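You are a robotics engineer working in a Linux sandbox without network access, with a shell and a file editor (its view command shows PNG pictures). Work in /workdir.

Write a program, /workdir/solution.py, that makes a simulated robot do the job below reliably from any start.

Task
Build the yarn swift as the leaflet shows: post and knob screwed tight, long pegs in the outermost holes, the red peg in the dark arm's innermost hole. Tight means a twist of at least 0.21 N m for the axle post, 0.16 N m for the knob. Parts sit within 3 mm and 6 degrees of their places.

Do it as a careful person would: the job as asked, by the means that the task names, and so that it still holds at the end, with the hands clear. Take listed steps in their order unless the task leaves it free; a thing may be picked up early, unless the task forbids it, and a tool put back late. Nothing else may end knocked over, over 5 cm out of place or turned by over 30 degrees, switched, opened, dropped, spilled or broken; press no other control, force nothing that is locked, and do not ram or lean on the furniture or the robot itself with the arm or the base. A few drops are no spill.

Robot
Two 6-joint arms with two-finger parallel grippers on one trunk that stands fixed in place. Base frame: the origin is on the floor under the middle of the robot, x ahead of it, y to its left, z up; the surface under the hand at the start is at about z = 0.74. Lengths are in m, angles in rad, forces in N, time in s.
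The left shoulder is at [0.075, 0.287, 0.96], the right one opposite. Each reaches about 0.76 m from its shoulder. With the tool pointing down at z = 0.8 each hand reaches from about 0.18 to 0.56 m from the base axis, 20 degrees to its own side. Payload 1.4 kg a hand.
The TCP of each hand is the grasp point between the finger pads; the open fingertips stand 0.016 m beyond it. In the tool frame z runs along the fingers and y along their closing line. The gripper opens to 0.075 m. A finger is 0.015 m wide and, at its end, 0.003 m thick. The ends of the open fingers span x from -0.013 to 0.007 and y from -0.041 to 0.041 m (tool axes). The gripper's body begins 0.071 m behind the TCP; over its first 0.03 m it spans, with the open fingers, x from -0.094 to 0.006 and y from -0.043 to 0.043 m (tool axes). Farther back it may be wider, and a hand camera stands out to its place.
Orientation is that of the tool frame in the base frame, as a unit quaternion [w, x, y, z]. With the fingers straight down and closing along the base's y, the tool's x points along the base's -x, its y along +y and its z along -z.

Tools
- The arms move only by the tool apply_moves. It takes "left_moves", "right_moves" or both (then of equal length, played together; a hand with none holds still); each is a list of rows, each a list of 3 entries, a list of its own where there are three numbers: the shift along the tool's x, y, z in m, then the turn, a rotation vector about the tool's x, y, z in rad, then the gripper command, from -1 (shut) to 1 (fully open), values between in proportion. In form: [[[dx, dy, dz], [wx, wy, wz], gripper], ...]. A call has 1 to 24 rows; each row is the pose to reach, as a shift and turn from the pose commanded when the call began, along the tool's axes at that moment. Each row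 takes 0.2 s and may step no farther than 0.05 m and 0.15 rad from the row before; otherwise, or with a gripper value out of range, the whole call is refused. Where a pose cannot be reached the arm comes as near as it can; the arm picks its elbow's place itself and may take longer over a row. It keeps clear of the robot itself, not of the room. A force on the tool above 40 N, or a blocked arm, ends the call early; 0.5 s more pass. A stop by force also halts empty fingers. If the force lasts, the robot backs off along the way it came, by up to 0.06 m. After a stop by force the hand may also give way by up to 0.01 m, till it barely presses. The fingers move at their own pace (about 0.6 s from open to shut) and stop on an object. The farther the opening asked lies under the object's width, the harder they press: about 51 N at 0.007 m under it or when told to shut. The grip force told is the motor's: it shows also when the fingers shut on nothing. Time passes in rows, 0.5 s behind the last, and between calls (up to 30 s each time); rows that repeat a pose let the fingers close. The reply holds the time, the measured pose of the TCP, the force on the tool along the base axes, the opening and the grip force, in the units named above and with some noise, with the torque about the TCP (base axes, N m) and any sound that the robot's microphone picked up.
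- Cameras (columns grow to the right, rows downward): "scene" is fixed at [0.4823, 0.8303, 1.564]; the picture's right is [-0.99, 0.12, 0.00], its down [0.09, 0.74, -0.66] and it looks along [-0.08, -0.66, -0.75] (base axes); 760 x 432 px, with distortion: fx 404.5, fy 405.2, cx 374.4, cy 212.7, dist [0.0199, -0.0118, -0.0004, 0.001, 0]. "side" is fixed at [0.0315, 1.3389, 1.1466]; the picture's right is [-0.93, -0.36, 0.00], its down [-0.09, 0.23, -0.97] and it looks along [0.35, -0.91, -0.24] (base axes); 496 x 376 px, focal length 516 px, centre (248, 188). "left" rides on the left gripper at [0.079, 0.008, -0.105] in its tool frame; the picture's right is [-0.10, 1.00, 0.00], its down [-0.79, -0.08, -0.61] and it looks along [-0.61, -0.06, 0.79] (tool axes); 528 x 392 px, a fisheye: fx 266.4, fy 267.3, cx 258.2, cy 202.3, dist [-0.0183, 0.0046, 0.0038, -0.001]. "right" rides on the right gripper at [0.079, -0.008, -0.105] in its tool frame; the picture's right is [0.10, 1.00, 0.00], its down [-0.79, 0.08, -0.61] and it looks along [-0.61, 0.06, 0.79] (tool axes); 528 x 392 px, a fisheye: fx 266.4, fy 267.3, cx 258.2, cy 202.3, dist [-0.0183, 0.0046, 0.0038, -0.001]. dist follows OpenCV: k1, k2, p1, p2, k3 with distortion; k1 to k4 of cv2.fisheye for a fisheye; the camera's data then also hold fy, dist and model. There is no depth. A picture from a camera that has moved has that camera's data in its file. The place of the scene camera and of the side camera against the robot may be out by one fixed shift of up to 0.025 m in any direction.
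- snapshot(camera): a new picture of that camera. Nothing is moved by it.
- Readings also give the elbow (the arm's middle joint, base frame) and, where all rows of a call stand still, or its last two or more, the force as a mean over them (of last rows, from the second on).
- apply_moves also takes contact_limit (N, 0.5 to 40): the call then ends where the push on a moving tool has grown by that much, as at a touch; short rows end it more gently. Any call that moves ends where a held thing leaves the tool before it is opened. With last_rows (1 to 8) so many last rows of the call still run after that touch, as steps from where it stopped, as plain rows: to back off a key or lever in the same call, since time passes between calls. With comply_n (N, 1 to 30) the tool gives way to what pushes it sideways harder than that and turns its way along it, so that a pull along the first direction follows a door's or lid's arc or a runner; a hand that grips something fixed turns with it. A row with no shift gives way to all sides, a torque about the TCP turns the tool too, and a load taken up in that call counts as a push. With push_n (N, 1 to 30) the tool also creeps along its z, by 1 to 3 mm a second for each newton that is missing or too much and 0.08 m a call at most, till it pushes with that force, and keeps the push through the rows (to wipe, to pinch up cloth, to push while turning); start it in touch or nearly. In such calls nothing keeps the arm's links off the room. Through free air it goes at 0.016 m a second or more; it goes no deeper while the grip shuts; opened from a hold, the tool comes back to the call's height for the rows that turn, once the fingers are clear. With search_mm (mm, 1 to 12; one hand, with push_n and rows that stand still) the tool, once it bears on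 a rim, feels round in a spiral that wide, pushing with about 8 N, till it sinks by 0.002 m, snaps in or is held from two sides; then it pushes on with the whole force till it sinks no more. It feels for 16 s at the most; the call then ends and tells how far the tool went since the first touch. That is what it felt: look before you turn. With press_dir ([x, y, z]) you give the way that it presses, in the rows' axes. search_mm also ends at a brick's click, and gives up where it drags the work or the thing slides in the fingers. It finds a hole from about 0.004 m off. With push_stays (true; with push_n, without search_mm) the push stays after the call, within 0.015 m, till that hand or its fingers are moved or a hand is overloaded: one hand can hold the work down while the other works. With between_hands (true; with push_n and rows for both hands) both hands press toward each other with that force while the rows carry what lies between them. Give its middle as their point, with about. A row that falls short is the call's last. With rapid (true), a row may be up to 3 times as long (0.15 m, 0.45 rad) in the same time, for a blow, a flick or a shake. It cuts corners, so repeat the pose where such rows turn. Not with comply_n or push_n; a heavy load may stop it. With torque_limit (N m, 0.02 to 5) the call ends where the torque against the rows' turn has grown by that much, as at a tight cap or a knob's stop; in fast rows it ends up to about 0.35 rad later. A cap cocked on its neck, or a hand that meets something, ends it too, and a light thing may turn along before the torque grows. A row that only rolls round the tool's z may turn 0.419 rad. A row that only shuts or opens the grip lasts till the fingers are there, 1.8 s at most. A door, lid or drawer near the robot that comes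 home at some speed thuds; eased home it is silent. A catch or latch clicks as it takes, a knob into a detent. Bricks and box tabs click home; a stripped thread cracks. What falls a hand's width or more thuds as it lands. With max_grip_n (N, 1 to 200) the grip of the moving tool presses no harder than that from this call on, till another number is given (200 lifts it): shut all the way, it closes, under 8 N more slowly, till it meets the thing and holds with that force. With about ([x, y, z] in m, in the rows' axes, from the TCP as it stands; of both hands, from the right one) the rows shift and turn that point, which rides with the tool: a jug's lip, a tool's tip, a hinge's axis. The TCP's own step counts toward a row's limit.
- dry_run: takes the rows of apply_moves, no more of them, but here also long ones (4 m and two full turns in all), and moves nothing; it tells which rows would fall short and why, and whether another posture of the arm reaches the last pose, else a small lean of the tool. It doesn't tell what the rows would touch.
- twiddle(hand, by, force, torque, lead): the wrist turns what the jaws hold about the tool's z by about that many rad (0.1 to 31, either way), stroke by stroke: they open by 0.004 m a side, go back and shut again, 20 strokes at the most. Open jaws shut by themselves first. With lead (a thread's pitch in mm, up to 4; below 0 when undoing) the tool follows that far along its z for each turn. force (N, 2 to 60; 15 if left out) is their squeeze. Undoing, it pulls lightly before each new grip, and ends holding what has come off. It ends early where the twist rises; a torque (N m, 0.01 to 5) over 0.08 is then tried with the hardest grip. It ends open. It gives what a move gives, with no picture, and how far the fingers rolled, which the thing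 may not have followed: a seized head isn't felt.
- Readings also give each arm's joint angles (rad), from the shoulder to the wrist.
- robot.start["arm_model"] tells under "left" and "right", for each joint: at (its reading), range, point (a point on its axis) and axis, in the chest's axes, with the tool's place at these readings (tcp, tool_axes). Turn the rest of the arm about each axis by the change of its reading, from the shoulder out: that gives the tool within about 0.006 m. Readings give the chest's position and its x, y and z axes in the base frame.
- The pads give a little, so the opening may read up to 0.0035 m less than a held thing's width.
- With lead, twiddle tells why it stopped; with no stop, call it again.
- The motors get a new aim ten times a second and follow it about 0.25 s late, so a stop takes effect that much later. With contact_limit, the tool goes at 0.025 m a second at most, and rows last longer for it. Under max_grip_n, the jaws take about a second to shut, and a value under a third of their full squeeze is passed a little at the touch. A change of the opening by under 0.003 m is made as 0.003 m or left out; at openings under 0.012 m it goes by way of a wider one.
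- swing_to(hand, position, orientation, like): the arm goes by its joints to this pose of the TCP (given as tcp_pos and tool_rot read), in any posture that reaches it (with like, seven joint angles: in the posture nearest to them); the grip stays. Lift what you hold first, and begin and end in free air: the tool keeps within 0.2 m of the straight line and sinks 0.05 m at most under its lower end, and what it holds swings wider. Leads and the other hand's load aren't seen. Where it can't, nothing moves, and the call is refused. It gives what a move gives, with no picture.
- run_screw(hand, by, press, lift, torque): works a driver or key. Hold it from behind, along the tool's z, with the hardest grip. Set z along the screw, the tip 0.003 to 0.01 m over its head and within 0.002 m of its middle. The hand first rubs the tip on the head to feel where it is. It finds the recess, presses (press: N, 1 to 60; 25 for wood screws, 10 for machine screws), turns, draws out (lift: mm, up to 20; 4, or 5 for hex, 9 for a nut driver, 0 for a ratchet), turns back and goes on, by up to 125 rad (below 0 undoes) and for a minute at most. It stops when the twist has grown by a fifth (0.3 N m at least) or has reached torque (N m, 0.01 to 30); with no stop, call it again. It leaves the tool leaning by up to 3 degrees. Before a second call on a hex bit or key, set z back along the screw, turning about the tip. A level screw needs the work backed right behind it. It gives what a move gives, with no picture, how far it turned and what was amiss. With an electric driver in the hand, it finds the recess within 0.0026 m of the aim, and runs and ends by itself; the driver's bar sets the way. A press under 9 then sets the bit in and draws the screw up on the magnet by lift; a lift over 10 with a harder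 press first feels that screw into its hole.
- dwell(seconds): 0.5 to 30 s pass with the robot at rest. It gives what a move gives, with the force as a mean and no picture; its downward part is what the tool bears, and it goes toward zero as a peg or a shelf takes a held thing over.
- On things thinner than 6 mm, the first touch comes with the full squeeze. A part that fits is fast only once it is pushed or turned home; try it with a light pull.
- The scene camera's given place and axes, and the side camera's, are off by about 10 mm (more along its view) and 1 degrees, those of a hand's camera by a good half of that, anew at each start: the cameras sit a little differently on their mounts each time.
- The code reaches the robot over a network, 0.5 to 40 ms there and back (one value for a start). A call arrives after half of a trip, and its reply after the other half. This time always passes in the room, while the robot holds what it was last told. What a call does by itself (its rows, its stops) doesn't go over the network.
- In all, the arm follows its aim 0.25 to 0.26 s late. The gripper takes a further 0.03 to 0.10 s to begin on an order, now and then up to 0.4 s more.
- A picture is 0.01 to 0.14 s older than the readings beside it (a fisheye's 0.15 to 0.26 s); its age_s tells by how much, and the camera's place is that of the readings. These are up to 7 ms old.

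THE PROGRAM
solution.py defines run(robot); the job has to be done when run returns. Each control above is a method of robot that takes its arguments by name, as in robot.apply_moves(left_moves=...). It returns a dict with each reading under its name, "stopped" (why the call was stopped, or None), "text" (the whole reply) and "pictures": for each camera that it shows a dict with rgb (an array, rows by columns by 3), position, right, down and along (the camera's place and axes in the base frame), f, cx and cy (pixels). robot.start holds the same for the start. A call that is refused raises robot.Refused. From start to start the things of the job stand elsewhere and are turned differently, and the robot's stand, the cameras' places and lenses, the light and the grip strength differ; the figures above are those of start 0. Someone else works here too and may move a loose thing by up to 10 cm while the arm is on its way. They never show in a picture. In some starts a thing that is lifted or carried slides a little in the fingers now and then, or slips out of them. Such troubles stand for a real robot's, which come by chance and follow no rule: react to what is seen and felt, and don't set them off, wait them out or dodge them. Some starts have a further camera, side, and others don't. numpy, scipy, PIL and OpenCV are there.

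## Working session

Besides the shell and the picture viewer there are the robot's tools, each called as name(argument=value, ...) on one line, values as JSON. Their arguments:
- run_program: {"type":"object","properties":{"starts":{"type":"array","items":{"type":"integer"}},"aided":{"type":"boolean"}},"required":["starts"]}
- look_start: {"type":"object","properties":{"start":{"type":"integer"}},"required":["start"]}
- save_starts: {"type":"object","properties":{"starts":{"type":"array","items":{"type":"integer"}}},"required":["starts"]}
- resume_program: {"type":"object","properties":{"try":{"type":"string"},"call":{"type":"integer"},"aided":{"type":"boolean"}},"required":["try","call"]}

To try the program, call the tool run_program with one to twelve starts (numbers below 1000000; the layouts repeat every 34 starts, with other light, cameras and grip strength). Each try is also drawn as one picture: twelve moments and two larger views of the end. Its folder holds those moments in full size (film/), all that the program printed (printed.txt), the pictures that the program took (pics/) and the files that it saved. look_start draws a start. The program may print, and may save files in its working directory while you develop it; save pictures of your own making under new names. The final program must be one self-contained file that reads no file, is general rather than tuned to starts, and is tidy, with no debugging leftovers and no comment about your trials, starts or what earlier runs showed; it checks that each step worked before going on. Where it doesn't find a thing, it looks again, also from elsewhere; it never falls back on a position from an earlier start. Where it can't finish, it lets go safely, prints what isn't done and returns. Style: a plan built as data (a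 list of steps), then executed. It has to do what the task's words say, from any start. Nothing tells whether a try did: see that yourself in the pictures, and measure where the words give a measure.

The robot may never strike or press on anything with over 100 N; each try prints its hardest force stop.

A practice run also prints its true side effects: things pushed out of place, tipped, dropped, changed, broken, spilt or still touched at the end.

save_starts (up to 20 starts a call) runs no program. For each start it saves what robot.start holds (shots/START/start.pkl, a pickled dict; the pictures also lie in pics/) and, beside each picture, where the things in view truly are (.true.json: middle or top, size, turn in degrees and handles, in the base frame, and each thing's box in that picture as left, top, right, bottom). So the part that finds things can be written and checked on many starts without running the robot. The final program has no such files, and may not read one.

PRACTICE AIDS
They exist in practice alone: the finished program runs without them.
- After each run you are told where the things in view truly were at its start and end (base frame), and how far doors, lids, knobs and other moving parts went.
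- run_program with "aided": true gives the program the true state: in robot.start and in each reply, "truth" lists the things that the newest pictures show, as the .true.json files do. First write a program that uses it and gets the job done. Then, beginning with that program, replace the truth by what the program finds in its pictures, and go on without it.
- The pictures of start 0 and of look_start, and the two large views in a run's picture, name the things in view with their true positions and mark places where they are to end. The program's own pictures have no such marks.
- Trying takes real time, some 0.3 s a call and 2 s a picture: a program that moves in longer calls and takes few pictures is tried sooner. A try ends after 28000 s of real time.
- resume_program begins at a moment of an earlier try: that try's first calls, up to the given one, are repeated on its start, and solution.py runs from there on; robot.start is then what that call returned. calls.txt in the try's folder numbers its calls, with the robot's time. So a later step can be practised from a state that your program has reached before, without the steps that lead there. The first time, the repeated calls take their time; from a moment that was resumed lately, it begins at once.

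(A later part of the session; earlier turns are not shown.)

```bash
cd /workdir; cat src/f_find.py src/j_grasps.py
```

```text
# ---------------------------------------------------------------- finding parts on the table

CELL = 5 * MM
GRID = np.stack(np.meshgrid(np.arange(0, 1, CELL), np.arange(-0.8, 1, CELL), [TABLE], indexing="ij"), -1)[:, :, 0]
LOOKALIKES = {BASE: [FOOT, HOLDER], FOOT: [BASE, HOLDER]}
LONG_PEGS = [f"long peg {number}" for number in (1, 2, 3, 4)]
IN_HOLDER = {name: frame((0.055 * (slot - 2), 0, 0.005)) for slot, name in enumerate(["red peg"] + LONG_PEGS)}
SHAPES = {"holder": HOLDER, "light arm": LIGHT_ARM, "dark arm": DARK_ARM, "base": BASE, "foot": FOOT,
          "washer 1": WASHER, "washer 2": WASHER, "knob": KNOB, "post": POST, "red peg": RED_PEG,
          **dict.fromkeys(LONG_PEGS, LONG_PEG)}
HALF_TURN = frame(axes=spins(2, PI))


def from_above(view, height, *images):
    """What the images show at each cell of the grid, taken at some height over the table."""
    pixels = view.project(apply(inv(view.camera), GRID + height * Z))
    return [sample(image * view.clear, pixels, 0) for image in images]


def colour_at(view, colour, points):
    pixels = view.project(apply(inv(view.camera), points))
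    return sample(view.likeness(colour) * view.clear, pixels.reshape(-1, *pixels.shape[-2:]), 0).reshape(pixels.shape[:-1])


def coverage(view, part, colour):
    """The share of a part's spots in view that show a colour, and the share that is in view."""
    spots = apply(inv(view.camera) @ part.pose, part.shape.balls[:, :3])
    pixels, sizes = view.project(spots)[None], part.shape.balls[:, 3]
    weights = sample(view.clear, pixels, 0)[0] * (sizes == sizes.max())
    return (sample(view.likeness(colour), pixels)[0] @ weights / (weights.sum() + 0.5),
            weights.sum() / (sizes == sizes.max()).sum())


def guesses(views, shape, stance):
    """Yields poses at which a footprint is filled with the shape's colour and ringed by table, the best first."""
    sums = 1e-3
    for view in views:
        layers = np.array([from_above(view, height, view.likeness(shape.colour), view.likeness(BLUE), 1)
                           for height in stance.heights])
        clear = layers[:, 2].min(0)
        sums += np.array([layers[:, 0].min(0), layers[:, 1].max(0) * clear, clear]) / norm(GRID - view.camera[:3, 3]) ** 3
    filled, free = (sums[:2] / (sums[2] + 0.1)).astype(np.float32)
    half = math.ceil(max(stance.length, stance.width) / 2 / CELL) + 4
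    cells = np.stack(np.meshgrid(*[np.arange(-half, half + 1) * CELL] * 2, [0], indexing="ij"), -1)[:, :, 0]
    solid = np.r_[0, 0, 0, (stance.length or stance.width) / 2, stance.width / 2, 1,
                  0 if stance.length else stance.width / 2]
    yaws = np.arange(0, PI, min(0.26, 0.028 / stance.length)) if stance.length else [0.0]
    scores = []
    for yaw in yaws:
        depth = distance_to(cells @ spins(2, yaw), solid) / CELL
        inside, ring = np.clip(-depth, 0, 1), np.clip(depth, 0, 1) * (depth < 2.6)
        inside, ring = inside / inside.sum(), ring / ring.sum()
        scores.append(cv2.filter2D(filled, -1, inside - ring) + cv2.filter2D(free, -1, 0.6 * ring - 1.5 * inside))
    best = np.max(scores, 0)
    while best.max() > 0.3:
        cell = np.unravel_index(best.argmax(), best.shape)
        yaw = yaws[np.argmax([score[cell] for score in scores])]
        yield frame(GRID[cell], spins(2, yaw))
        best[distance_to((GRID - GRID[cell]) @ spins(2, yaw), solid) < 0.012] = 0


def overlap(shape, pose, other):
    """How deep a shape lies in a part; below zero if they are apart."""
    centres = apply(inv(other.pose) @ pose, shape.balls[:, :3])
    return max((shape.balls[:, 3] - distance_to(centres, solid)).max() for solid in other.shape.solids)


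def lay(world, part, stance):
    """Takes it as known that a part rests on the table in this stance."""
    world.attach(part, None)
    if part.shape.round and stance.length:
        part.state = part.state @ frame(axes=spins(2, math.atan2(-part.state[2, 1], -part.state[2, 0])))
    footprint = part.pose @ inv(stance.pose)
    world.pin(part, frame((*footprint[:2, 3], TABLE), spins(2, heading(footprint))) @ stance.pose, ON_TABLE)


def evidence(world, view, part):
    """Edges and colours that speak for a part's shape and pose, less those that are missing."""
    total = -3 * colour_at(view, BLUE, apply(part.pose, part.shape.balls[:, :3])).sum()
    for match, _ in world.matches(view, [part], 2.0).values():
        total += match.weights @ (np.minimum(1, match.strength / 2.5) * (np.abs(match.shifts) < 1.2) - 0.5)
    return total


def fill_holder(world, views):
    """Puts the pegs in the holder, and tells whether it showed at which end the red one is."""
    holder, lead = world.parts["holder"], 0
    for name in ("red peg", LONG_PEGS[-1]):
        shape = SHAPES[name]
        points = apply(holder.pose @ [IN_HOLDER[name], HALF_TURN @ IN_HOLDER[name]], shape.balls[-4:, :3])
        lead += sum(colour_at(view, shape.colour, points[0]).mean() - colour_at(view, shape.colour, points[1]).mean()
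                    for view in views)
    if lead < 0:
        holder.state = holder.state @ HALF_TURN
    for name, seat in IN_HOLDER.items():
        if world.parts[name].state is None:
            world.put(world.parts[name], holder, seat, spread((0.3, 0.3, 0.1), (0.4, 0.4, 0)))
    return abs(lead) > 0.6


def hole_contrast(views, pose):
    """How much a spot on top of an arm, given by a peg's seat, differs from the wood beside it."""
    points = apply(pose, [(x, 0, 0.017) for x in (-0.013, 0, 0.013)])
    total, weights = 0, 1e-3
    for view in views:
        pixels = view.project(apply(inv(view.camera), points))[None]
        before, hole, after = sample(view.tones, pixels)[0]
        weight = sample(view.clear, pixels, 0).min() / norm(points[1] - view.camera[:3, 3]) ** 3
        total += weight * min(norm(hole - before), norm(hole - after))
        weights += weight
    return total / weights


def judge(world, views, part):
    """Tells whether the pictures bear out a part's pose, and how well."""
    shares, merit, coloured = [(0, 1e-6)], 0, 0
    for view in views:
        world.revisit(view)
        world.fit(view, [part])
        shares += world.support(view, [part]).values()
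        merit += evidence(world, view, part)
        coloured = max(coloured, coverage(view, part, part.shape.colour)[0])
    share, length = np.transpose(shares)
    borne_out = share @ length > 0.58 * length.sum() and length.max() > (12 if part.shape.round else 55)
    return borne_out and coloured > 0.45, merit


def try_guess(world, views, part, stance, footprint):
    """Fits a part on the table from a guess, and judges it."""
    others = [other for other in world.known() if other.root is not part]
    world.revisit(views[0])
    camera = views[0].arm.camera
    world.put(part, camera, inv(camera.pose) @ footprint @ stance.pose, spread(9, 8))
    lay(world, part, stance)
    for view in views:
        world.revisit(view)
        world.fit(view, [part])
    filled = part.name != "holder" or world.parts["red peg"].state is not None or fill_holder(world, views)
    fits, merit = judge(world, views, part)
    if any(overlap(part.shape, part.pose, other) > 3 * MM for other in others):
        return False, -np.inf
    return filled and fits, merit


def find_in_seat(world, views, part, parent, local, heights):
    """Looks for a part in a seat or caught at some height over it."""
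    before, results = world.remember(), []
    nearest = sorted(views, key=lambda view: view.distance(apply(parent.pose @ local, part.shape.balls[:, :3])))[:3]
    for height in heights:
        world.put(part, parent, shifted(local, height * Z), spread((0.7, 0.7, 1.5), (1.5, 1.5, 3)))
        fits, merit = judge(world, nearest, part)
        results.append((merit, fits, world.remember()))
        world.recall(before)
    _, fits, memory = max(results, key=by_score)
    if fits:
        world.recall(memory)
    return fits


def find_in_stance(world, room, views, part, stance):
    """The merit of the first guess that is borne out, and the belief that goes with it."""
    def is_free(footprint):
        middle = apply(footprint, np.mean(stance.heights) * Z)
        taken = any(distance_to(apply(inv(other.pose), middle), other.shape.bounds) < 0 for other in world.known())
        return not taken and room.may_be_table(middle)

    shape, before = part.shape, world.remember()
    for footprint in islice(filter(is_free, guesses(views, shape, stance)), 4):
        if footprint[:3, 0] @ part.last_seen[:3, 0] < 0:
            footprint = footprint @ HALF_TURN
        spots = apply(footprint @ stance.pose, shape.balls[:, :3])
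        nearest = sorted(views, key=lambda view: view.distance(spots))[:3]
        rivals = [(shape, footprint)] + [(other, footprint) for other in LOOKALIKES.get(shape, [])]
        if shape.round and stance.length:
            rivals.append((shape, footprint @ HALF_TURN))
        results = []
        for part.shape, guess in rivals:
            fits, merit = try_guess(world, nearest, part, stance, guess)
            results.append((merit, fits and part.shape is shape, world.remember()))
            world.recall(before)
        part.shape = shape
        merit, fits, memory = max(results, key=by_score)
        if fits:
            return merit, memory
    return None


def find(world, room, views, *parts):
    """Looks anywhere on the table for parts whose places aren't known, and takes the one that shows best."""
    found = [result for part in parts for stance in part.shape.stances
             if (result := find_in_stance(world, room, views, part, stance))]
    if found:
        world.recall(max(found, key=by_score)[1])
    return bool(found)


def at_rest(others, stance, footprints):
    """The poses in which a part lies over places on the table, borne by whatever is beneath it."""
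    along = np.linspace(-0.5, 0.5, 25) * (stance.length or stance.width)
    points, slopes = apply(footprints, np.outer(along, X)), outward(0.015, 45)
    ground = np.zeros(points.shape[:2])
    for other in others:
        local = apply(inv(other.pose), points)
        for solid in other.shape.solids:
            top = apply(other.pose, solid[:3] + solid[5] * Z)[2] - TABLE
            ground = np.maximum(ground, top * (distance_to(local, solid + [0, 0, 0, 0, 0, 1, 0]) < 0))
    heights = (ground[:, None] - slopes[:, None] * along).max(2)
    tilts = spins(1, -np.arctan(slopes[heights.argmin(1)]))
    return footprints @ frame(np.outer(heights.min(1), Z), tilts) @ stance.pose


def find_fallen(world, views, part):
    """Looks near where a part was last seen for a pose on top of, or leaning on, other parts."""
    others, shape, before = [other for other in world.known() if other.root.parent is None], part.shape, world.remember()
    points = shape.edges[::1 + len(shape.edges) // 60, 0]
    points = points + 2 * MM * unit(shape.bounds[:3] - points)
    mean = np.r_[part.last_seen[:2, 3], heading(part.last_seen)]
    scatter = np.diag([0.04, 0.04, 2 if shape.round else 0.5]) ** 2
    for _ in range(6):
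        draws = world.random.multivariate_normal(mean, scatter, 2000)
        poses = at_rest(others, shape.stances[-1], frame(draws * (1, 1, 0) + TABLE * Z, spins(2, draws[:, 2])))
        spots = apply(poses, points)
        scores = sum(colour_at(view, shape.colour, spots) - colour_at(view, BLUE, spots) for view in views)
        best = np.argsort(-scores.sum(1))[:30]
        mean, scatter = draws[best[0]], np.cov(draws[best].T) + 0.02 * scatter
    world.put(part, None, poses[best[0]], spread(4, 4))
    nearest = sorted(views, key=lambda view: view.distance(apply(part.pose, points)))[:3]
    judge(world, nearest, part)
    if not judge(world, nearest, part)[0] or any(overlap(shape, part.pose, other) > 5 * MM for other in others):
        world.recall(before)


def agreement(world, views):
    """The share of all outlines that the pictures bear out."""
    shares = [(1, 20)]
    for view in views:
        world.revisit(view)
        shares += world.support(view, world.known()).values()
    share, length = np.transpose(shares)
    return share @ length / length.sum()


def find_plain_bar(world, room, view):
    """Finds one more of the long parts, if a picture shows it beyond doubt."""
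    before = world.remember()
    bars = [part for part in world.parts.values() if not part.shape.round and part.state is None]
    find(world, room, [view], *bars)
    for share, length in world.support(view, [bar for bar in bars if bar.state is not None]).values():
        if share > 0.85 and length > 70:
            return True
    world.recall(before)
    return False


def calibrate(world, room, views):
    """Takes pictures in one by one and finds the long parts; a picture that disagrees is put off."""
    for _ in range(3):
        views, waiting = [], views
        for view in waiting:
            world.revisit(view)
            before = world.remember()
            world.fit(view, world.known())
            if agreement(world, [view]) < 0.7:
                world.recall(before)
                views.append(view)
                continue
            while find_plain_bar(world, room, view):
                pass


# ---------------------------------------------------------------- choosing hands, grasps and regrasps

HOVER = 0.04
# Poses of a part that are all as good, how far above them it has to come in, the largest angle
# between the fingers and the part's axis that will do, and by how much the margins are eased.
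Place = namedtuple("Place", "poses rise steepest leeway", defaults=(HOVER, PI, 0.0))
LEEWAY = 3 * MM
Hop = namedtuple("Hop", "arm grasp source target")
# A part is dragged by a pinch or by the shut fingertips; touch is the tool's frame in the part's.
Pull = namedtuple("Pull", "arm part touch shift pinched")
HOP_COST = 2.0
FINGERTIP = MM * np.array([1, 0, 13.5])
PAD = MM * np.array([(x, 0, z) for z in range(-24, 17) for x in range(int(0.9 * z) - 18, 8)])


def pinch(tilt, x, low, high):
    """A grasp at x whose fingertips come down to low, with the pads centred on what lies below high."""
    axes = tool_axes(0, tilt)
    pad = PAD @ axes.T
    height = low - pad[:, 2].min()
    return frame((x - pad[pad[:, 2] + height < high, 0].mean(), 0, height), axes)


def grasps_for(shape):
    """Tool frames in the part's frame, and how much each is liked."""
    tilts = DEG * np.array([-30, -15, 0, 15, 30, 40, 46])
    if not shape.round:
        places = [x for x in (0, 0.035, -0.035, 0.06, -0.06, 0.085, -0.085, 0.11, -0.11)
                  if abs(x) < shape.length / 3]
        found = [(pinch(tilt, x, 3 * MM, shape.height), -10 * abs(x) - tilt ** 2) for x in places for tilt in tilts]
    elif shape.height < shape.width:
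        found = [(pinch(tilt, 0, 1.5 * MM, shape.height), -tilt ** 2) for tilt in tilts]
    else:
        height = shape.body[1] - min(0.018, 0.4 * (shape.body[1] - shape.body[0]))
        found = [(frame(height * Z, tool_axes(0, tilt)) @ frame(-depth * Z), -0.5 * tilt ** 2 - 100 * depth)
                 for tilt in DEG * np.arange(-120, 121, 15)
                 for depth in ((6 * MM,) if shape.width > 0.02 else (3 * MM, 11 * MM))]
    if shape is POST:
        found += [(frame(height * Z, tool_axes(0, tilt)) @ frame(MM * np.array([-3, 0, -12])), -3 - 0.2 * tilt ** 2)
                  for height, tilts in ((0.066, (-45, -75, -90, -105, -120)), (0.088, (-39, -40, -42, -45, -60, -90)))
                  for tilt in DEG * np.array(tilts)]
    frames, merits = map(np.array, zip(*found))
    return frames, merits - merits.max()


GRASPS = {shape: grasps_for(shape) for shape in SHAPES.values()}


def opening_for(shape):
    return shape.width + 0.02


def rise_over(shape, pose):
    return 0.06 if shape.height > shape.width and lean(pose) < PI / 4 else HOVER


def stance_of(part):
    return part.shape.stances[-1 if lean(part.pose) > PI / 4 else 0]


def as_it_lies(shape, pose, leeway=0.0):
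    return Place(equivalents(shape, pose), rise_over(shape, pose), leeway=leeway)


def equivalents(shape, pose):
    """The poses in which a part looks the same from outside."""
    if not shape.round:
        return np.array([pose, pose @ HALF_TURN])
    if lean(pose) < PI / 4:
        return pose @ frame(axes=spins(2, np.arange(24) * PI / 12))
    level = math.atan2(pose[2, 1], pose[2, 0])
    return pose @ frame(axes=spins(2, np.array([level, level + PI])))


def ease(arm, tools, rise, leeway=0.0):
    """How easily an arm reaches tool frames from above; minus infinity where it doesn't."""
    spare = np.minimum(*(freedom(*arm.joints_for(shifted(tools, height * Z))) for height in (0, rise)))
    return np.where(spare > 0.04 * (1 - leeway / LEEWAY), 3 * np.minimum(spare, 0.3) - 0.9, -np.inf)


def rate(space, arm, shape, place, grasps):
    """Scores, by pose and grasp, for holding a part at a place."""
    tools, leeway = place.poses[:, None] @ grasps, place.leeway
    scores = np.where(-grasps[:, 2, 2] >= math.cos(place.steepest), ease(arm, tools, place.rise, leeway), -np.inf)
    lifted = balls_at(shape, shifted(place.poses[0], place.rise * Z))
    if (distance_to(lifted[:, :3], SHELF) - lifted[:, 3]).min() < 0.008 - leeway:
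        scores[:] = -np.inf
    for height in (0, place.rise / 2, place.rise):
        fit = np.isfinite(scores)
        if fit.any():
            joints = arm.joints_for(shifted(tools[fit], height * Z))[0]
            clearance = space.clearance(arm, joints, opening_for(shape), grazing=0.015)
            scores[fit] += np.where(clearance > 2 * MM - leeway, 30 * np.minimum(clearance - 0.012, 0), -np.inf)
    return scores


def balls_at(shape, poses):
    centres = apply(poses, shape.balls[:, :3])
    return np.concatenate([centres, 0 * centres[..., :1] + shape.balls[:, 3:]], -1)


def from_shoulder(points, side):
    return norm(points[..., :2] - [0.06, 0.3 * side])


def awkwardness(part):
    """How far a part lies from where the hands work well."""
    centres = apply(part.pose, part.shape.balls[:, :3])
    far = min(from_shoulder(centres.mean(0), side) for side in SIDES.values())
    return max(0, far - 0.45) + 2 * max(0, 0.22 - centres[:, 0].min())


def catches(part):
    """Where shut fingertips catch a part (behind a bar, in a disc's hole) and the way they pull there (zero: any)."""
    shape = part.shape
    if shape.round:
        return [(apply(part.pose, shape.height * Z), 0 * Z)] * (shape.height < shape.width)
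    return [(apply(part.pose, (share * shape.length, side * (shape.width / 2 + 0.02), 0.005)), -side * part.pose[:3, 1])
            for share in (0, 0.2, -0.2, 0.4, -0.4) for side in (1, -1)]


def pinches(part):
    """Tool frames that grip a part well enough to slide it, and how much each is liked."""
    grasps, merits = GRASPS[part.shape]
    poses = equivalents(part.shape, part.pose)
    return (poses[:, None] @ grasps).reshape(-1, 4, 4), np.tile(merits / 4, len(poses))


def touches(arm, point):
    """Tool frames that set the shut fingertips on a point, and how much each is liked."""
    out = point - [0.06, 0.3 * arm.side, 0]
    tilts, rolls = np.reshape(np.meshgrid(DEG * np.array([-30, -15, 0, 20, 30, 36, 42, 50, 56, 62, 68]), outward(PI / 4, 2)), (2, -1))
    axes = tool_axes(math.atan2(out[1], out[0]), tilts, rolls)
    return frame(point + 3 * MM * Z - axes @ FINGERTIP, axes), -tilts ** 2 - 0.1 * np.abs(rolls)


def dragged(part, point, shift, stages=4):
    """The poses through which a part goes when it is dragged by a point, or else pinched."""
    if point is None:
        return shifted(part.pose, np.outer(np.arange(stages) + 1, shift / stages))
    poses, step, balls = [part.pose], shift / stages, part.shape.balls
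    middle = np.average(balls[:, :3], 0, balls[:, 3] ** 3)
    extent = np.average(norm(balls[:, :3] - middle) + balls[:, 3], 0, balls[:, 3] ** 3)
    for stage in range(stages):
        lever = (point + stage * step - apply(poses[-1], middle)) * [1, 1, 0]
        turn = np.cross(lever, step) / (extent ** 2 + lever @ lever)
        poses.append(shifted(turned(poses[-1], point + stage * step, turn), step))
    return np.array(poses[1:])


def gap_between(poses, shape, other):
    """Distance from a shape at some poses to a part."""
    centres = apply(inv(other.pose) @ poses, shape.balls[:, :3])
    return (distance_to(centres, other.shape.bounds) - shape.balls[:, 3]).min(-1)


def free_poses(space, shape):
    """Poses in which a part can be set down on the table, clear of everything."""
    spots = GRID[56:124:7, 80:314:8].reshape(-1, 3)
    found = []
    for stance in shape.stances:
        yaws = np.arange(0, 2 * PI if shape.round else PI, PI / 8 if stance.length else 7)
        poses = (frame(spots[:, None], spins(2, yaws)) @ stance.pose).reshape(-1, 4, 4)
        balls = balls_at(shape, poses)
        on_table = space.room.read(space.room.inland, balls).min(1) > 0.02
        found.append(poses[on_table][space.around(balls[on_table]).min(1) > 0.02])
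    return np.concatenate(found)


def rate_all(space, arms, shape, place):
    """Scores for all grasps of the first arm and then of the second."""
    grasps, merits = GRASPS[shape]
    return np.concatenate([rate(space, arm, shape, place, grasps).max(0) + merits / 2 for arm in arms])


def plan_hop(space, later, arms, part, source, goal, spots, direct):
    """The first pick and place of the best chain of at most three that brings a part to its goal.

    The source lies in space, all other places in the later one. spots() lists places for a
    regrasp; they are rated by reach alone until a chain leads through them.
    """
    shape, places = part.shape, [source, goal]
    grasps, merits = GRASPS[shape]

    def rated(place):
        return rate_all(space if place is source else later, arms, shape, place)

    scores = np.array([rated(place) for place in places])
    if not np.isfinite(scores).any(1).all():
        return None
    chain = [0, 1]
    if not direct or (scores[0] + scores[1]).max() < -HOP_COST:
        places += spots()
        rough = [np.concatenate([ease(arm, place.poses[::1 + len(place.poses) // 8, None] @ grasps, place.rise).max(0)
                                 + merits / 2 for arm in arms]) for place in places[2:]]
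        scores, checked = np.vstack([scores] + rough), {0, 1}
        while (chain := best_chain(scores, direct)) and not checked.issuperset(chain):
            for index in set(chain) - checked:
                scores[index] = rated(places[index])
                checked.add(index)
    if not chain:
        return None
    which, grasp = divmod((scores[0] + scores[chain[1]]).argmax(), len(grasps))
    arm = arms[which]
    start = source.poses[rate(space, arm, shape, source, grasps[[grasp]]).argmax()]
    if shape.round:
        # Its spin doesn't show, so it may be taken to be the one that suits the grasp.
        part.state = part.state @ inv(part.pose) @ start
    return Hop(arm, inv(part.pose) @ start @ grasps[grasp], source, places[chain[1]])


def best_chain(scores, direct):
    """Indices of places from the start (0) to the goal (1); scores are by place and grasp."""
    first, last = (scores + scores[0]).max(1), (scores + scores[1]).max(1)
    first[:2] = last[:2] = -np.inf
    via = (first + last).argmax()
    chains = [((scores[0] + scores[1]).max(), [0, 1]), (first[via] + last[via] - HOP_COST, [0, via, 1])]
    arrive, leave = scores + first[:, None], scores + last[:, None]
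    grasp = (arrive.max(0) + leave.max(0)).argmax()
    chains.append((arrive[:, grasp].max() + leave[:, grasp].max() - 2 * HOP_COST,
                   [0, arrive[:, grasp].argmax(), leave[:, grasp].argmax(), 1]))
    score, chain = max(chains[not direct:], key=by_score)
    return chain if np.isfinite(score) else None
```

```bash
cd /workdir; cat src/k_site.py src/l_hands.py src/z_plan.py
```

```text
# ---------------------------------------------------------------- the swift, and where to build it

QUARTER_TURN = spins(2, PI / 2)
# The arms are put on askew, so that their edges can be told from those of the base and foot.
ASKEW = 20 * DEG
# A part's pose in the part that bears it, and how far above that the two first meet.
Seat = namedtuple("Seat", "parent local depth")
SEATS = {
    "foot": Seat("base", frame(axes=QUARTER_TURN), 0.024),
    "post": Seat("base", frame(0.024 * Z), 0.012),
    "washer 1": Seat("post", frame(0.045 * Z), 0.0495),
    "dark arm": Seat("post", frame(0.053 * Z, spins(2, ASKEW)), 0.0415),
    "light arm": Seat("dark arm", frame(axes=QUARTER_TURN), 0.0315),
    "washer 2": Seat("post", frame(0.073 * Z), 0.0215),
    "knob": Seat("post", frame(0.082 * Z), 0.0125),
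}
OUTER_SEATS = [Seat(arm, frame((x, 0, 0.003)), 0.017)
               for arm in ("dark arm", "light arm") for x in (OUTER_HOLE, -OUTER_HOLE)]
INNER_SEATS = [Seat("dark arm", frame((x, 0, 0.003)), 0.017) for x in (INNER_HOLE, -INNER_HOLE)]
PEG_SEATS = OUTER_SEATS + INNER_SEATS + [Seat("holder", slot, 0.017) for slot in IN_HOLDER.values()]
ROTOR_RADIUS = 0.211


def in_swift(name):
    """A part's pose in the base's frame when the swift is built."""
    return frame() if name == "base" else in_swift(SEATS[name].parent) @ SEATS[name].local


def bars_before(name):
    """The long parts that are in place by the time a part is put in."""
    order = ["base", *SEATS, name]
    return [other for other in order[:order.index(name)] if not SHAPES[other].round]


def hinders(name, poses, sites):
    """How far a loose part lies from where the parts that go in before it will be."""
    shape, gap = SHAPES[name], np.inf
    for other in bars_before(name):
        local = apply(inv(sites @ in_swift(other)) @ poses, shape.balls[:, :3])
        column = SHAPES[other].bounds + [0, 0, 0, 0, 0, 1, 0]
        room_for_hand = 0.025 if shape.round and other.endswith("arm") else 0
        gap = np.minimum(gap, (distance_to(local, column) - shape.balls[:, 3]).min(-1) - room_for_hand)
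    return gap


def choose_site(world, room):
    """A pose for the base where the rotor can turn, both hands can work and little is in the way."""
    base, holder = world.parts["base"], world.parts["holder"]
    sites = frame(GRID[77:98:2, 164:250:3].reshape(-1, 1, 3), spins(2, np.arange(12) * PI / 12))
    sites = np.concatenate([base.pose[None], sites.reshape(-1, 4, 4)])
    hubs, pegs = sites[:, :3, 3], apply(holder.pose, [slot[:3, 3] for slot in IN_HOLDER.values()])
    space = Space(room, [part for part in world.known() if part.root is holder])
    feet, rotor = (np.concatenate([balls_at(SHAPES[name], sites @ in_swift(name)) for name in names], 1)
                   for names in (("base", "foot"), ("dark arm", "light arm")))
    free_radius = np.min([hubs[:, 0] - SHELF[0] - SHELF[3], room.around(hubs + 0.077 * Z),
                          norm(hubs[:, None, :2] - pegs[:, :2]).min(1) - 0.008], 0)

    def excess(values, limit, scale):
        return (np.maximum(0, values - limit) / scale) ** 2

    cost = 0.8 * (np.arange(len(sites)) > 0)
    cost += excess(ROTOR_RADIUS + 0.024, free_radius, 0.005)
    cost += excess(0.045, np.minimum(space.around(rotor).min(1), space.around(feet).min(1)), 0.014)
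    cost += excess(0.02, room.read(room.inland, feet).min(1), 0.006)
    cost += excess(from_shoulder(hubs, 1), 0.37, 0.02) + excess(from_shoulder(hubs, -1), 0.58, 0.04)
    for part in world.known():
        if part.name in SEATS:
            gap = hinders(part.name, part.pose, sites)
            cost += np.clip((0.025 - gap) / 0.01, 0, 1) * (0.8 if part.shape.round else 1.5)
    return sites[cost.argmin()]


# ---------------------------------------------------------------- picking and placing

# What the pads leave open of a gripped part's pose, in the tool's axes.
BETWEEN_PADS = spread((np.inf, 0.3, np.inf), (0.3, np.inf, 0.3))


def firmly_held(part):
    """Whether a held part shows where it is thought to be and hasn't slid far. A peg has length to spare."""
    slid = norm((inv(part.local) - part.grasp)[:3, 3])
    return not part.in_doubt and (slid < 0.008 or part.name in IN_HOLDER)


class Hands(Eyes):
    """Takes parts up and sets them down."""

    def reach_for(self, arm, part, grasp, rise):
        """Brings the open fingers down around a part, looking on the way."""
        spots, descent = part.shape.balls[:, :3], Descent(self, arm)
        planned = apply(part.pose, spots)

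        def tool(height):
            if part.root.state is None or norm(apply(part.pose, spots) - planned).max() > 0.012:
                raise Trouble(f"the {part.name} has moved")
            return shifted(part.pose @ grasp, height * Z)

        self.rest(self.world.other(arm))
        part.grasp, self.openings[arm] = grasp, opening_for(part.shape)
        self.go(arm, tool(rise))
        self.look(arm)
        descent.through_air(tool(0.02))
        self.look(arm)
        descent.through_air(tool(0.005))
        descent.to(tool(0), pace=0.001)

    def close_on(self, arm, part):
        self.shut_hand(arm)
        if not self.grips(arm, part):
            self.world.forget(part)
            raise Trouble(f"the fingers missed the {part.name}")

    def grip(self, part, hop):
        world, arm = self.world, hop.arm
        self.reach_for(arm, part, hop.grasp, hop.source.rise)
        self.close_on(arm, part)
        world.attach(part, arm)
        world.loosen(part, spread((1, 3, 1), (2, 1, 2)))
        world.pin(part, inv(hop.grasp), BETWEEN_PADS)

    def pick(self, part, hop):
        self.grip(part, hop)
        self.slide(hop.arm, shifted(self.aimed(hop.arm), hop.source.rise * Z), pace=0.006)
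        self.look(hop.arm)

    def let_go(self, arm, part, parent, rise):
        """Opens the fingers and lifts them off."""
        self.world.attach(part, parent)
        self.open_hand(arm)
        self.lift(arm, rise)

    def ratings(self, arm, part, place):
        """Scores for the poses of a place, with the part held as it is."""
        return rate(self.space(), arm, part.shape, place._replace(leeway=LEEWAY), inv(part.local)[None])[:, 0]

    def best_pose(self, arm, part, place):
        scores = self.ratings(arm, part, place)
        if not np.isfinite(scores).any():
            raise Trouble(f"the {part.name} can't be brought there as it is held")
        return place.poses[scores.argmax()]

    def put_down(self, arm, part, place):
        pose, descent = self.best_pose(arm, part, place), Descent(self, arm)
        self.rest(self.world.other(arm))
        self.go(arm, shifted(pose, place.rise * Z) @ inv(part.local))
        self.look(arm)
        descent.through_air(shifted(pose, 0.012 * Z) @ inv(part.local))
        descent.to(shifted(pose, -0.004 * Z) @ inv(part.local))
        self.let_go(arm, part, None, rise_over(part.shape, pose))
        self.world.loosen(part, spread(2, 3))
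        lay(self.world, part, stance_of(part))
        self.look(arm)

    def access(self, part, space=None, leeway=0.0):
        """The score of the best grasp on a part where it lies."""
        place = as_it_lies(part.shape, part.pose, leeway)
        return rate_all(space or self.space(part), self.arms, part.shape, place).max()

    def best_pull(self, root, point, shift):
        """The best way to drag a part by a point, or else by a pinch; None if there is none."""
        crowded, free = self.space(root), self.space(*self.family(root))
        gap, options = opening_for(root.shape) if point is None else 0, []
        for arm in self.arms:
            tools, scores = pinches(root) if point is None else touches(arm, point)
            for space, share in ((crowded, 0), (free, 0.5), (free, 1)):
                moved = shifted(tools, share * shift)
                scores = scores + ease(arm, moved, HOVER) / 2
                if (fit := np.isfinite(scores)).any():
                    clearance = space.clearance(arm, arm.joints_for(moved[fit])[0], gap, grazing=0.015)
                    scores[fit] += np.where(clearance > MM, 80 * np.minimum(clearance, 0.01), -np.inf)
            options.append((scores.max(), Pull(arm, root, inv(root.pose) @ tools[scores.argmax()], shift, point is None)))
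        score, pull = max(options, key=by_score)
        return pull if np.isfinite(score) else None

    def plan_pull(self, root, part, length):
        """A way to drag a part, or another one, so that the part is easier to get at."""
        free = self.space(*self.family(root))

        def worth(pose):
            with self.world.supposing(root, pose):
                return max(self.access(part), -4) - 20 * awkwardness(part)

        def room_left(poses):
            balls = balls_at(root.shape, poses)
            return min(free.around(balls).min(), self.room.read(self.room.inland, balls.mean(-2)).min() - 0.025)

        enough, now, options = min(0.008, room_left(root.pose) - MM), worth(root.pose), []
        shifts = np.concatenate([size * spins(2, np.arange(12) * PI / 6)[..., 0] for size in (length / 2, length)])
        for point, way in [(None, 0 * Z)] + catches(root):
            for shift in shifts[unit(shifts) @ way >= 0.8 * norm(way)]:
                poses = dragged(root, point, shift)
                if room_left(poses) > enough and (value := worth(poses[-1])) > now + 0.2:
                    options.append((value + 2 * (point is None) - 5 * norm(shift), point, shift))
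        options.sort(key=lambda option: -option[0])
        return next(filter(None, (self.best_pull(root, point, shift) for _, point, shift in options)), None)

    def drag(self, pull):
        """Slides a part along the table, and looks where it has got to."""
        arm, root, descent = pull.arm, pull.part, Descent(self, pull.arm)
        self.note("drag", root.name, arm.name, pull.touch[:3, 3], lean(root.pose @ pull.touch), pull.shift, pull.pinched)
        self.rest(self.world.other(arm))
        self.openings[arm] = opening_for(root.shape) if pull.pinched else 0.004
        self.go(arm, shifted(root.pose @ pull.touch, HOVER * Z))
        self.look(arm)
        if root.state is None:
            raise Trouble(f"the {root.name} has moved")
        tool = root.pose @ pull.touch
        descent.through_air(shifted(tool, 0.02 * Z))
        tool, force = nudge(tool, -descent.lag), 0 if pull.pinched else 7 if root.shape.round else 1
        if not pull.pinched:
            self.shut_hand(arm)
        self.slide(arm, tool, arm.bearing_down(tool, force), pace=0.003)
        self.shut_hand(arm)
        self.note("down", offset(root.pose @ pull.touch, arm.pose), self.reading(arm, "contact_force"), arm.gap)
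        self.trace(arm, arm.bearing_down(shifted(tool, strung(0 * Z, pull.shift, 0.004)[1:]), force))
        self.note("dragged", offset(root.pose @ pull.touch, arm.pose), self.reading(arm, "contact_force"))
        self.open_hand(arm)
        self.lift(arm, HOVER, pace=0.006)
        if pull.pinched:
            root.state = shifted(root.pose, pull.shift)
            self.world.loosen(root, NUDGED)
            self.look(arm)
        else:
            self.world.forget(root)
        self.locate(root)
        self.note("now", root.pose[:3, 3] - root.last_seen[:3, 3])

    def recover(self):
        """After a trouble: opens the hands that carry nothing and raises both."""
        for arm in self.arms:
            part = self.world.held_by(arm)
            if part and not self.grips(arm, part):
                self.world.forget(part)
            with suppress(Trouble):
                self.resync(arm)
                if not self.world.held_by(arm):
                    self.open_hand(arm)
                if arm.pose[2, 3] < 0.97:
                    heights = np.arange(14) * 0.005
                    spare = freedom(*arm.joints_for(shifted(arm.pose, np.outer(heights, Z))))
                    self.lift(arm, heights[spare >= min(0, spare[0])].max(), pace=0.006)
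                    self.find_missing([self.look(arm)])


# ---------------------------------------------------------------- the job

Step = namedtuple("Step", "text action arguments")
# The twists lie well above those asked for, since the joints' friction is read with them.
PLAN = [
    Step("look over the table", "survey", ()),
    Step("choose where to build", "lay_out", ()),
    Step("bring all parts within reach", "gather", ()),
    Step("set out the base", "set_out", ("base",)),
    Step("cross the foot over the base", "fit", ("foot",)),
    Step("screw the axle post tight", "screw", ("post", 0.36)),
    Step("put the first washer on", "fit", ("washer 1",)),
    Step("put the dark arm on", "fit", ("dark arm",)),
    Step("cross the light arm over it", "fit", ("light arm",)),
    Step("put the second washer on", "fit", ("washer 2",)),
    Step("screw the knob tight", "screw", ("knob", 0.31)),
    *[Step(f"press {name} into an outermost hole", "plug", (name, "outermost")) for name in LONG_PEGS],
    Step("find the dark arm's innermost hole", "find_inner_hole", ()),
    Step("press the red peg into it", "plug", ("red peg", "innermost")),
    Step("turn the arms in line with the base", "square_rotor", ()),
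    Step("take the hands clear", "withdraw", ()),
]
ATTEMPTS = 8


def carry_out(builder, step):
    for _ in range(ATTEMPTS):
        try:
            getattr(builder, step.action)(*step.arguments)
            return True
        except Trouble as trouble:
            print(f"{step.text}: {trouble}")
            builder.recover()
    return False


def run(robot):
    builder = Builder(robot)
    for number, step in enumerate(PLAN):
        if not carry_out(builder, step):
            carry_out(builder, PLAN[-1])
            print("Not done:", "; ".join(step.text for step in PLAN[number:-1]))
            return
    print("The swift is built.")
```

```bash
cd /workdir; cat src/m_fitting.py
```

```text
# ---------------------------------------------------------------- fitting parts into their seats

SEARCH = [np.zeros(3)] + [radius * MM * spins(2, 2.4 * k)[:, 0]
                          for k, radius in enumerate(np.linspace(0.6, 2.0, 10))]
# Height of the TCP over a screw's seat while it is turned.
SCREW_GRIP = {POST: 0.036, KNOB: 0.027}
# How far above its seat a screw stands before it is turned.
THREAD_LENGTH = 0.007
# The angle by which the rotor tips between its washers when one arm is pressed down.
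ROTOR_PLAY = 3.3 * DEG
# How far the fingers may lean while they bring a part into its seat.
STEEPEST = {POST: 10 * DEG, KNOB: 10 * DEG, WASHER: 22 * DEG, DARK_ARM: 36 * DEG, LIGHT_ARM: 36 * DEG}


def place_at(parts, part, seat):
    pose = parts[seat.parent].pose @ seat.local
    return Place(equivalents(part.shape, pose), seat.depth + 0.02, STEEPEST.get(part.shape, PI))


def seated(part, seat):
    """The pose in its seat that is nearest to a part's own."""
    turn = heading(inv(seat.local) @ part.local)
    turns_freely = part.shape.round or part.shape is DARK_ARM
    return seat.local @ frame(axes=spins(2, turn if turns_freely else turn - wrap(turn, PI)))


def sits(part, seat):
    if part.parent is None or part.parent.name != seat.parent:
        return False
    miss = offset(seated(part, seat), part.local)
    return norm(miss[:2]) < 3 * MM and miss[2] < 3 * MM and norm(miss[3:]) < 5 * DEG


class Fitting(Descent):
    """Brings a held part down into a seat; where it catches, it is lifted and tried a little aside."""

    def __init__(self, rig, arm, part, seat, pose):
        super().__init__(rig, arm)
        self.part, self.seat, self.parent = part, seat, rig.parts[seat.parent]
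        self.local, self.tipped = inv(self.parent.pose) @ pose, frame()
        self.aside, self.tries = np.zeros(3), iter(SEARCH)

    def home(self):
        if self.parent.root.state is None:
            raise Trouble(f"the {self.parent.name} has moved")
        return self.parent.pose @ self.tipped @ self.local

    def tool(self, height):
        return shifted(self.home(), self.aside + height * Z) @ inv(self.part.local)

    def height(self):
        return (self.part.pose - self.home())[2, 3]

    def bearing(self):
        return self.rig.reading(self.arm, "contact_force")[2]

    def height_under_load(self):
        return self.height() + self.arm.give_under(self.rig.reading(self.arm, "contact_force"))[2]

    def look(self):
        self.rig.look(self.arm)
        if not firmly_held(self.part):
            raise Trouble(f"the {self.part.name} has shifted in the fingers")

    def approach(self):
        self.rig.rest(self.rig.world.other(self.arm))
        self.rig.go(self.arm, self.tool(self.seat.depth + 0.025))
        self.look()
        self.through_air(self.tool(self.seat.depth + 0.014))
        self.through_air(self.tool(self.seat.depth + 0.009))
        self.look()
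        self.through_air(self.tool(self.seat.depth + 0.003))

    def jostle(self, share):
        """Allows for what the touch may have done to the swift."""
        self.rig.world.loosen(self.parent.root, share * JOSTLED)
        if self.parent.mover is not self.parent.root:
            self.rig.world.loosen(self.parent.mover, share * ROTOR_BUMPED)

    def try_aside(self, height):
        """Looks again, and comes down to just over a catch at the next place to be tried."""
        self.look()
        self.aside = next(self.tries, None)
        if self.aside is None or height > self.seat.depth + 0.009:
            self.rig.world.loosen(self.part, SLIP / 3)
            raise Trouble(f"the {self.part.name} doesn't go in")
        self.through_air(self.tool(height + 0.003))

    def lower(self, rest=0.0):
        """For a loose fit, in which the part comes to rest at some height."""
        self.approach()
        target, enough = np.inf, rest + min(0.004, (self.seat.depth - rest) / 2)
        while target > rest - 0.002 or self.height() > enough:
            target = max(self.height() - 0.011, rest - 0.005)
            self.to(self.tool(target), pace=0.0015)
            self.rig.note("lower", offset(self.home(), self.part.pose), self.aside)
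            if (height := self.height()) > max(enough, target + 0.004):
                self.to(self.tool(height + 0.009), pace=0.004)
                self.jostle(0.35)
                self.try_aside(height)
        self.jostle(0.7)

    def press(self, force):
        """Presses a peg for as long as it sinks. The rotor first tips as far as it can."""
        self.tipped = frame(axes=rot(ROTOR_PLAY * np.cross(Z, unit(self.local[:3, 3] * [1, 1, 0]))))
        before = np.inf
        while self.height() < before - 0.8 * MM and self.height_under_load() > -0.006:
            before = self.height()
            self.rig.slide(self.arm, self.arm.bearing_down(self.tool(before), force), pace=0.003)
            self.rig.note("press", force, offset(self.home(), self.part.pose), self.rig.reading(self.arm, "contact_force"), 1000 * self.height_under_load())

    def enter(self):
        """For a peg's tight fit: it is in when it bears low down, or when the rotor hangs on it."""
        self.approach()
        depth = self.seat.depth
        while True:
            self.to(self.tool(depth - 0.006), pace=0.0015)
            self.press(11)
            if self.height_under_load() > 0.008:
                self.press(17)
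            if self.height_under_load() < 0.008 and self.bearing() > 5:
                return
            self.tipped = frame()
            self.to(self.tool(depth + 0.009), pace=0.004)
            self.rig.note("up", self.bearing(), self.height())
            if self.bearing() < -2.5 and self.height() < depth + 0.004:
                return
            self.jostle(0.7)
            self.try_aside(depth)

    def press_home(self, force):
        """Presses a peg that stands in its hole, and lets the rotor come level again."""
        self.press(force)
        if self.height_under_load() > 0.0055:
            self.press(23)
        self.tipped, self.aside = frame(), np.zeros(3)
        self.rig.slide(self.arm, self.tool(0.002), pace=0.003)
        self.jostle(1)


class Fitter(Hands):
    """Screws, turns the rotor and checks seats."""

    def confirm(self, part, seat):
        """Checks by pictures that a part which was let go sits in its seat."""
        world, believed = self.world, self.world.remember()
        arm = min(self.arms, key=lambda arm: norm((arm.pose - part.pose)[:3, 3]))
        world.put(part, part.parent, seated(part, seat), spread(0.3, 0.7))
        view = self.look(arm)
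        self.note("seat", part.name, offset(seated(part, seat), part.local), self.verdict(view, part), np.round(world.support(view, [part]).get(part, (0, 0)), 2))
        if not (sits(part, seat) and self.verdict(view, part)):
            world.recall(believed)
            world.loosen(part, spread(2, 2))
            self.lift(arm, 0.015)
            view = self.look(arm)
            self.note("seat2", part.name, offset(seated(part, seat), part.local), self.verdict(view, part))
            if part.state is None or not sits(part, seat) or self.verdict(view, part) is False:
                raise Trouble(f"the {part.name} isn't in its seat")
        world.pin(part, seated(part, seat), spread(0.2, 0.2))
        if part.shape.round:
            part.state = seat.local

    def turning_range(self, arm, part, seat, grasp):
        """The pose from which a screw can be turned farthest clockwise, and that angle."""
        place = place_at(self.parts, part, seat)
        scores = rate(self.space(part), arm, part.shape, place, grasp[None])[:, 0]
        good = scores > scores.max() - 0.6
        runs = [np.argmin(np.r_[good[start::-1], good[:start:-1]]) for start in range(len(good))]
        if max(runs) < 4:
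            raise Trouble("there is no room to turn the hand")
        return place.poses[np.argmax(runs)], (max(runs) - 1) * 2 * PI / len(good)

    def stroke(self, arm, part, seat, span, wanted):
        """Turns a gripped screw clockwise by span, bearing down on it. Tells whether it got tight."""
        axis = apply(self.parts[seat.parent].pose, seat.local[:3, 3])
        yaw, height = heading(arm.pose), arm.pose[2, 3] - axis[2]

        def tool(angle, force):
            return arm.bearing_down(frame(axis + height * Z, tool_axes(yaw + PI - angle)), force)

        self.slide(arm, tool(0, 12), pace=0.004)
        free = self.trace(arm, tool(np.r_[np.arange(0.1, span, 0.1), span], 12), torque_limit=0.12)
        angle, twists = span / 2 + wrap(yaw - heading(arm.pose) - span / 2), [0, 0]
        self.note("stroke", angle, self.reading(arm, "moment"), self.reading(arm, "contact_force"), offset(tool(angle, 0), arm.pose), height)
        while not free and angle < span and len(twists) < 26 and np.mean(twists[-2:]) < wanted:
            angle += 0.03
            self.slide(arm, tool(angle, 24), pace=0.005)
            twists.append(self.reading(arm, "moment")[2])
        if not free:
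            self.note("twists", np.round(twists, 2).tolist(), self.reading(arm, "contact_force"), offset(tool(angle, 0), arm.pose))
        self.slide(arm, frame(axis + (height + 0.002) * Z, tool_axes(heading(arm.pose) + PI)), pace=0.005)
        return np.mean(twists[-2:]) >= wanted

    def screw_down(self, arm, part, seat, wanted):
        """Turns a screw that stands on its thread until it takes the twist wanted."""
        world, grasp = self.world, frame(SCREW_GRIP[part.shape] * Z, DOWN)
        start, span = self.turning_range(arm, part, seat, grasp)
        yaw = heading(start)

        def tool(angle):
            return frame(apply(part.parent.pose, seat.local[:3, 3]), spins(2, yaw - angle)) @ grasp

        def turned_by():
            return span / 2 + wrap(yaw - PI - heading(arm.pose) - span / 2)

        if arm not in self.shut:
            self.reach_for(arm, part, inv(part.pose) @ tool(0), HOVER)
            self.close_on(arm, part)
        for _ in range(25):
            tight = self.stroke(arm, part, seat, span - turned_by(), wanted)
            self.open_hand(arm)
            world.loosen(part.root, JOSTLED)
            world.loosen(part, spread((0, 0, 1), 0))
            if part.shape is KNOB:
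                world.loosen(self.parts["dark arm"], ROTOR_BUMPED / 2)
            if tight:
                return
            self.trace(arm, tool(np.r_[np.arange(turned_by(), 0, -0.12), 0, 0]))
            self.look(arm)
            if part.root.state is None:
                raise Trouble("the base has moved")
            self.slide(arm, tool(0))
            self.close_on(arm, part)
        raise Trouble(f"the {part.name} doesn't get tight")

    def rotor_angle(self):
        return heading(inv(self.parts["base"].pose) @ self.parts["dark arm"].pose)

    def rotor_turned(self, angle):
        """The dark arm's pose on the post if the rotor is turned on by an angle."""
        return frame(axes=spins(2, angle)) @ self.parts["dark arm"].local

    def supposing_turn(self, angle):
        return self.world.supposing(self.parts["dark arm"], self.rotor_turned(angle))

    def plan_sweep(self, angle):
        """The best hand, bar and grasp with which to lead the rotor through an angle."""
        options = []
        for bar in (self.parts["dark arm"], self.parts["light arm"]):
            grasps, merits = GRASPS[bar.shape]
            radii = np.abs(grasps[:, 0, 3])
            grasps, merits = grasps[radii > 0.05], (merits + 25 * radii)[radii > 0.05]
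            for arm in self.arms:
                scores = 0
                for share in np.linspace(0, 1, 6):
                    with self.supposing_turn(share * angle):
                        place = as_it_lies(bar.shape, bar.pose)
                        scores = np.minimum(scores, rate(self.space(), arm, bar.shape, place, grasps))
                way, index = np.unravel_index((scores + merits).argmax(), scores.shape)
                options.append((scores[way, index] + merits[index], arm, bar, (frame(), HALF_TURN)[way] @ grasps[index]))
        return max(options, key=by_score)

    def sweep(self, angle):
        """Leads the rotor round with the fingers astride one of its arms."""
        for angle in (angle, angle / 2):
            score, arm, bar, grasp = self.plan_sweep(angle)
            if np.isfinite(score):
                break
        else:
            raise Trouble("no hand can turn the rotor")
        self.note("sweep", angle / DEG, arm.name, bar.name, grasp[:3, 3], score)
        self.reach_for(arm, bar, grasp, HOVER)
        self.open_hand(arm, bar.shape.width + 0.004)
        hub, start = bar.pose[:3, 3], arm.pose
        angles = np.r_[strung([0], [angle + math.copysign(0.04, angle)], 0.05)[1:, 0], angle + math.copysign(0.04, angle)]
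        aim = self.aimed(arm)
        self.trace(arm, [turned(aim, hub, step * Z) for step in angles])
        bar.mover.state = self.rotor_turned(heading(arm.pose @ inv(start)))
        self.open_hand(arm, opening_for(bar.shape))
        self.lift(arm, HOVER)
        self.world.loosen(self.parts["dark arm"], ROTOR_BUMPED)
        self.world.loosen(bar.root, JOSTLED)
        self.look(arm)

    def turn_rotor(self, target, tolerance):
        """Turns the rotor until the dark arm stands at an angle to the base."""
        for _ in range(7):
            angle = wrap(target - self.rotor_angle())
            self.note("rotor", angle / DEG)
            if abs(angle) < tolerance:
                return
            self.sweep(angle / math.ceil(abs(angle) / (0.6 * PI)))
        raise Trouble("the rotor doesn't stay where it is turned")

    def note(self, *what):
        pass
```

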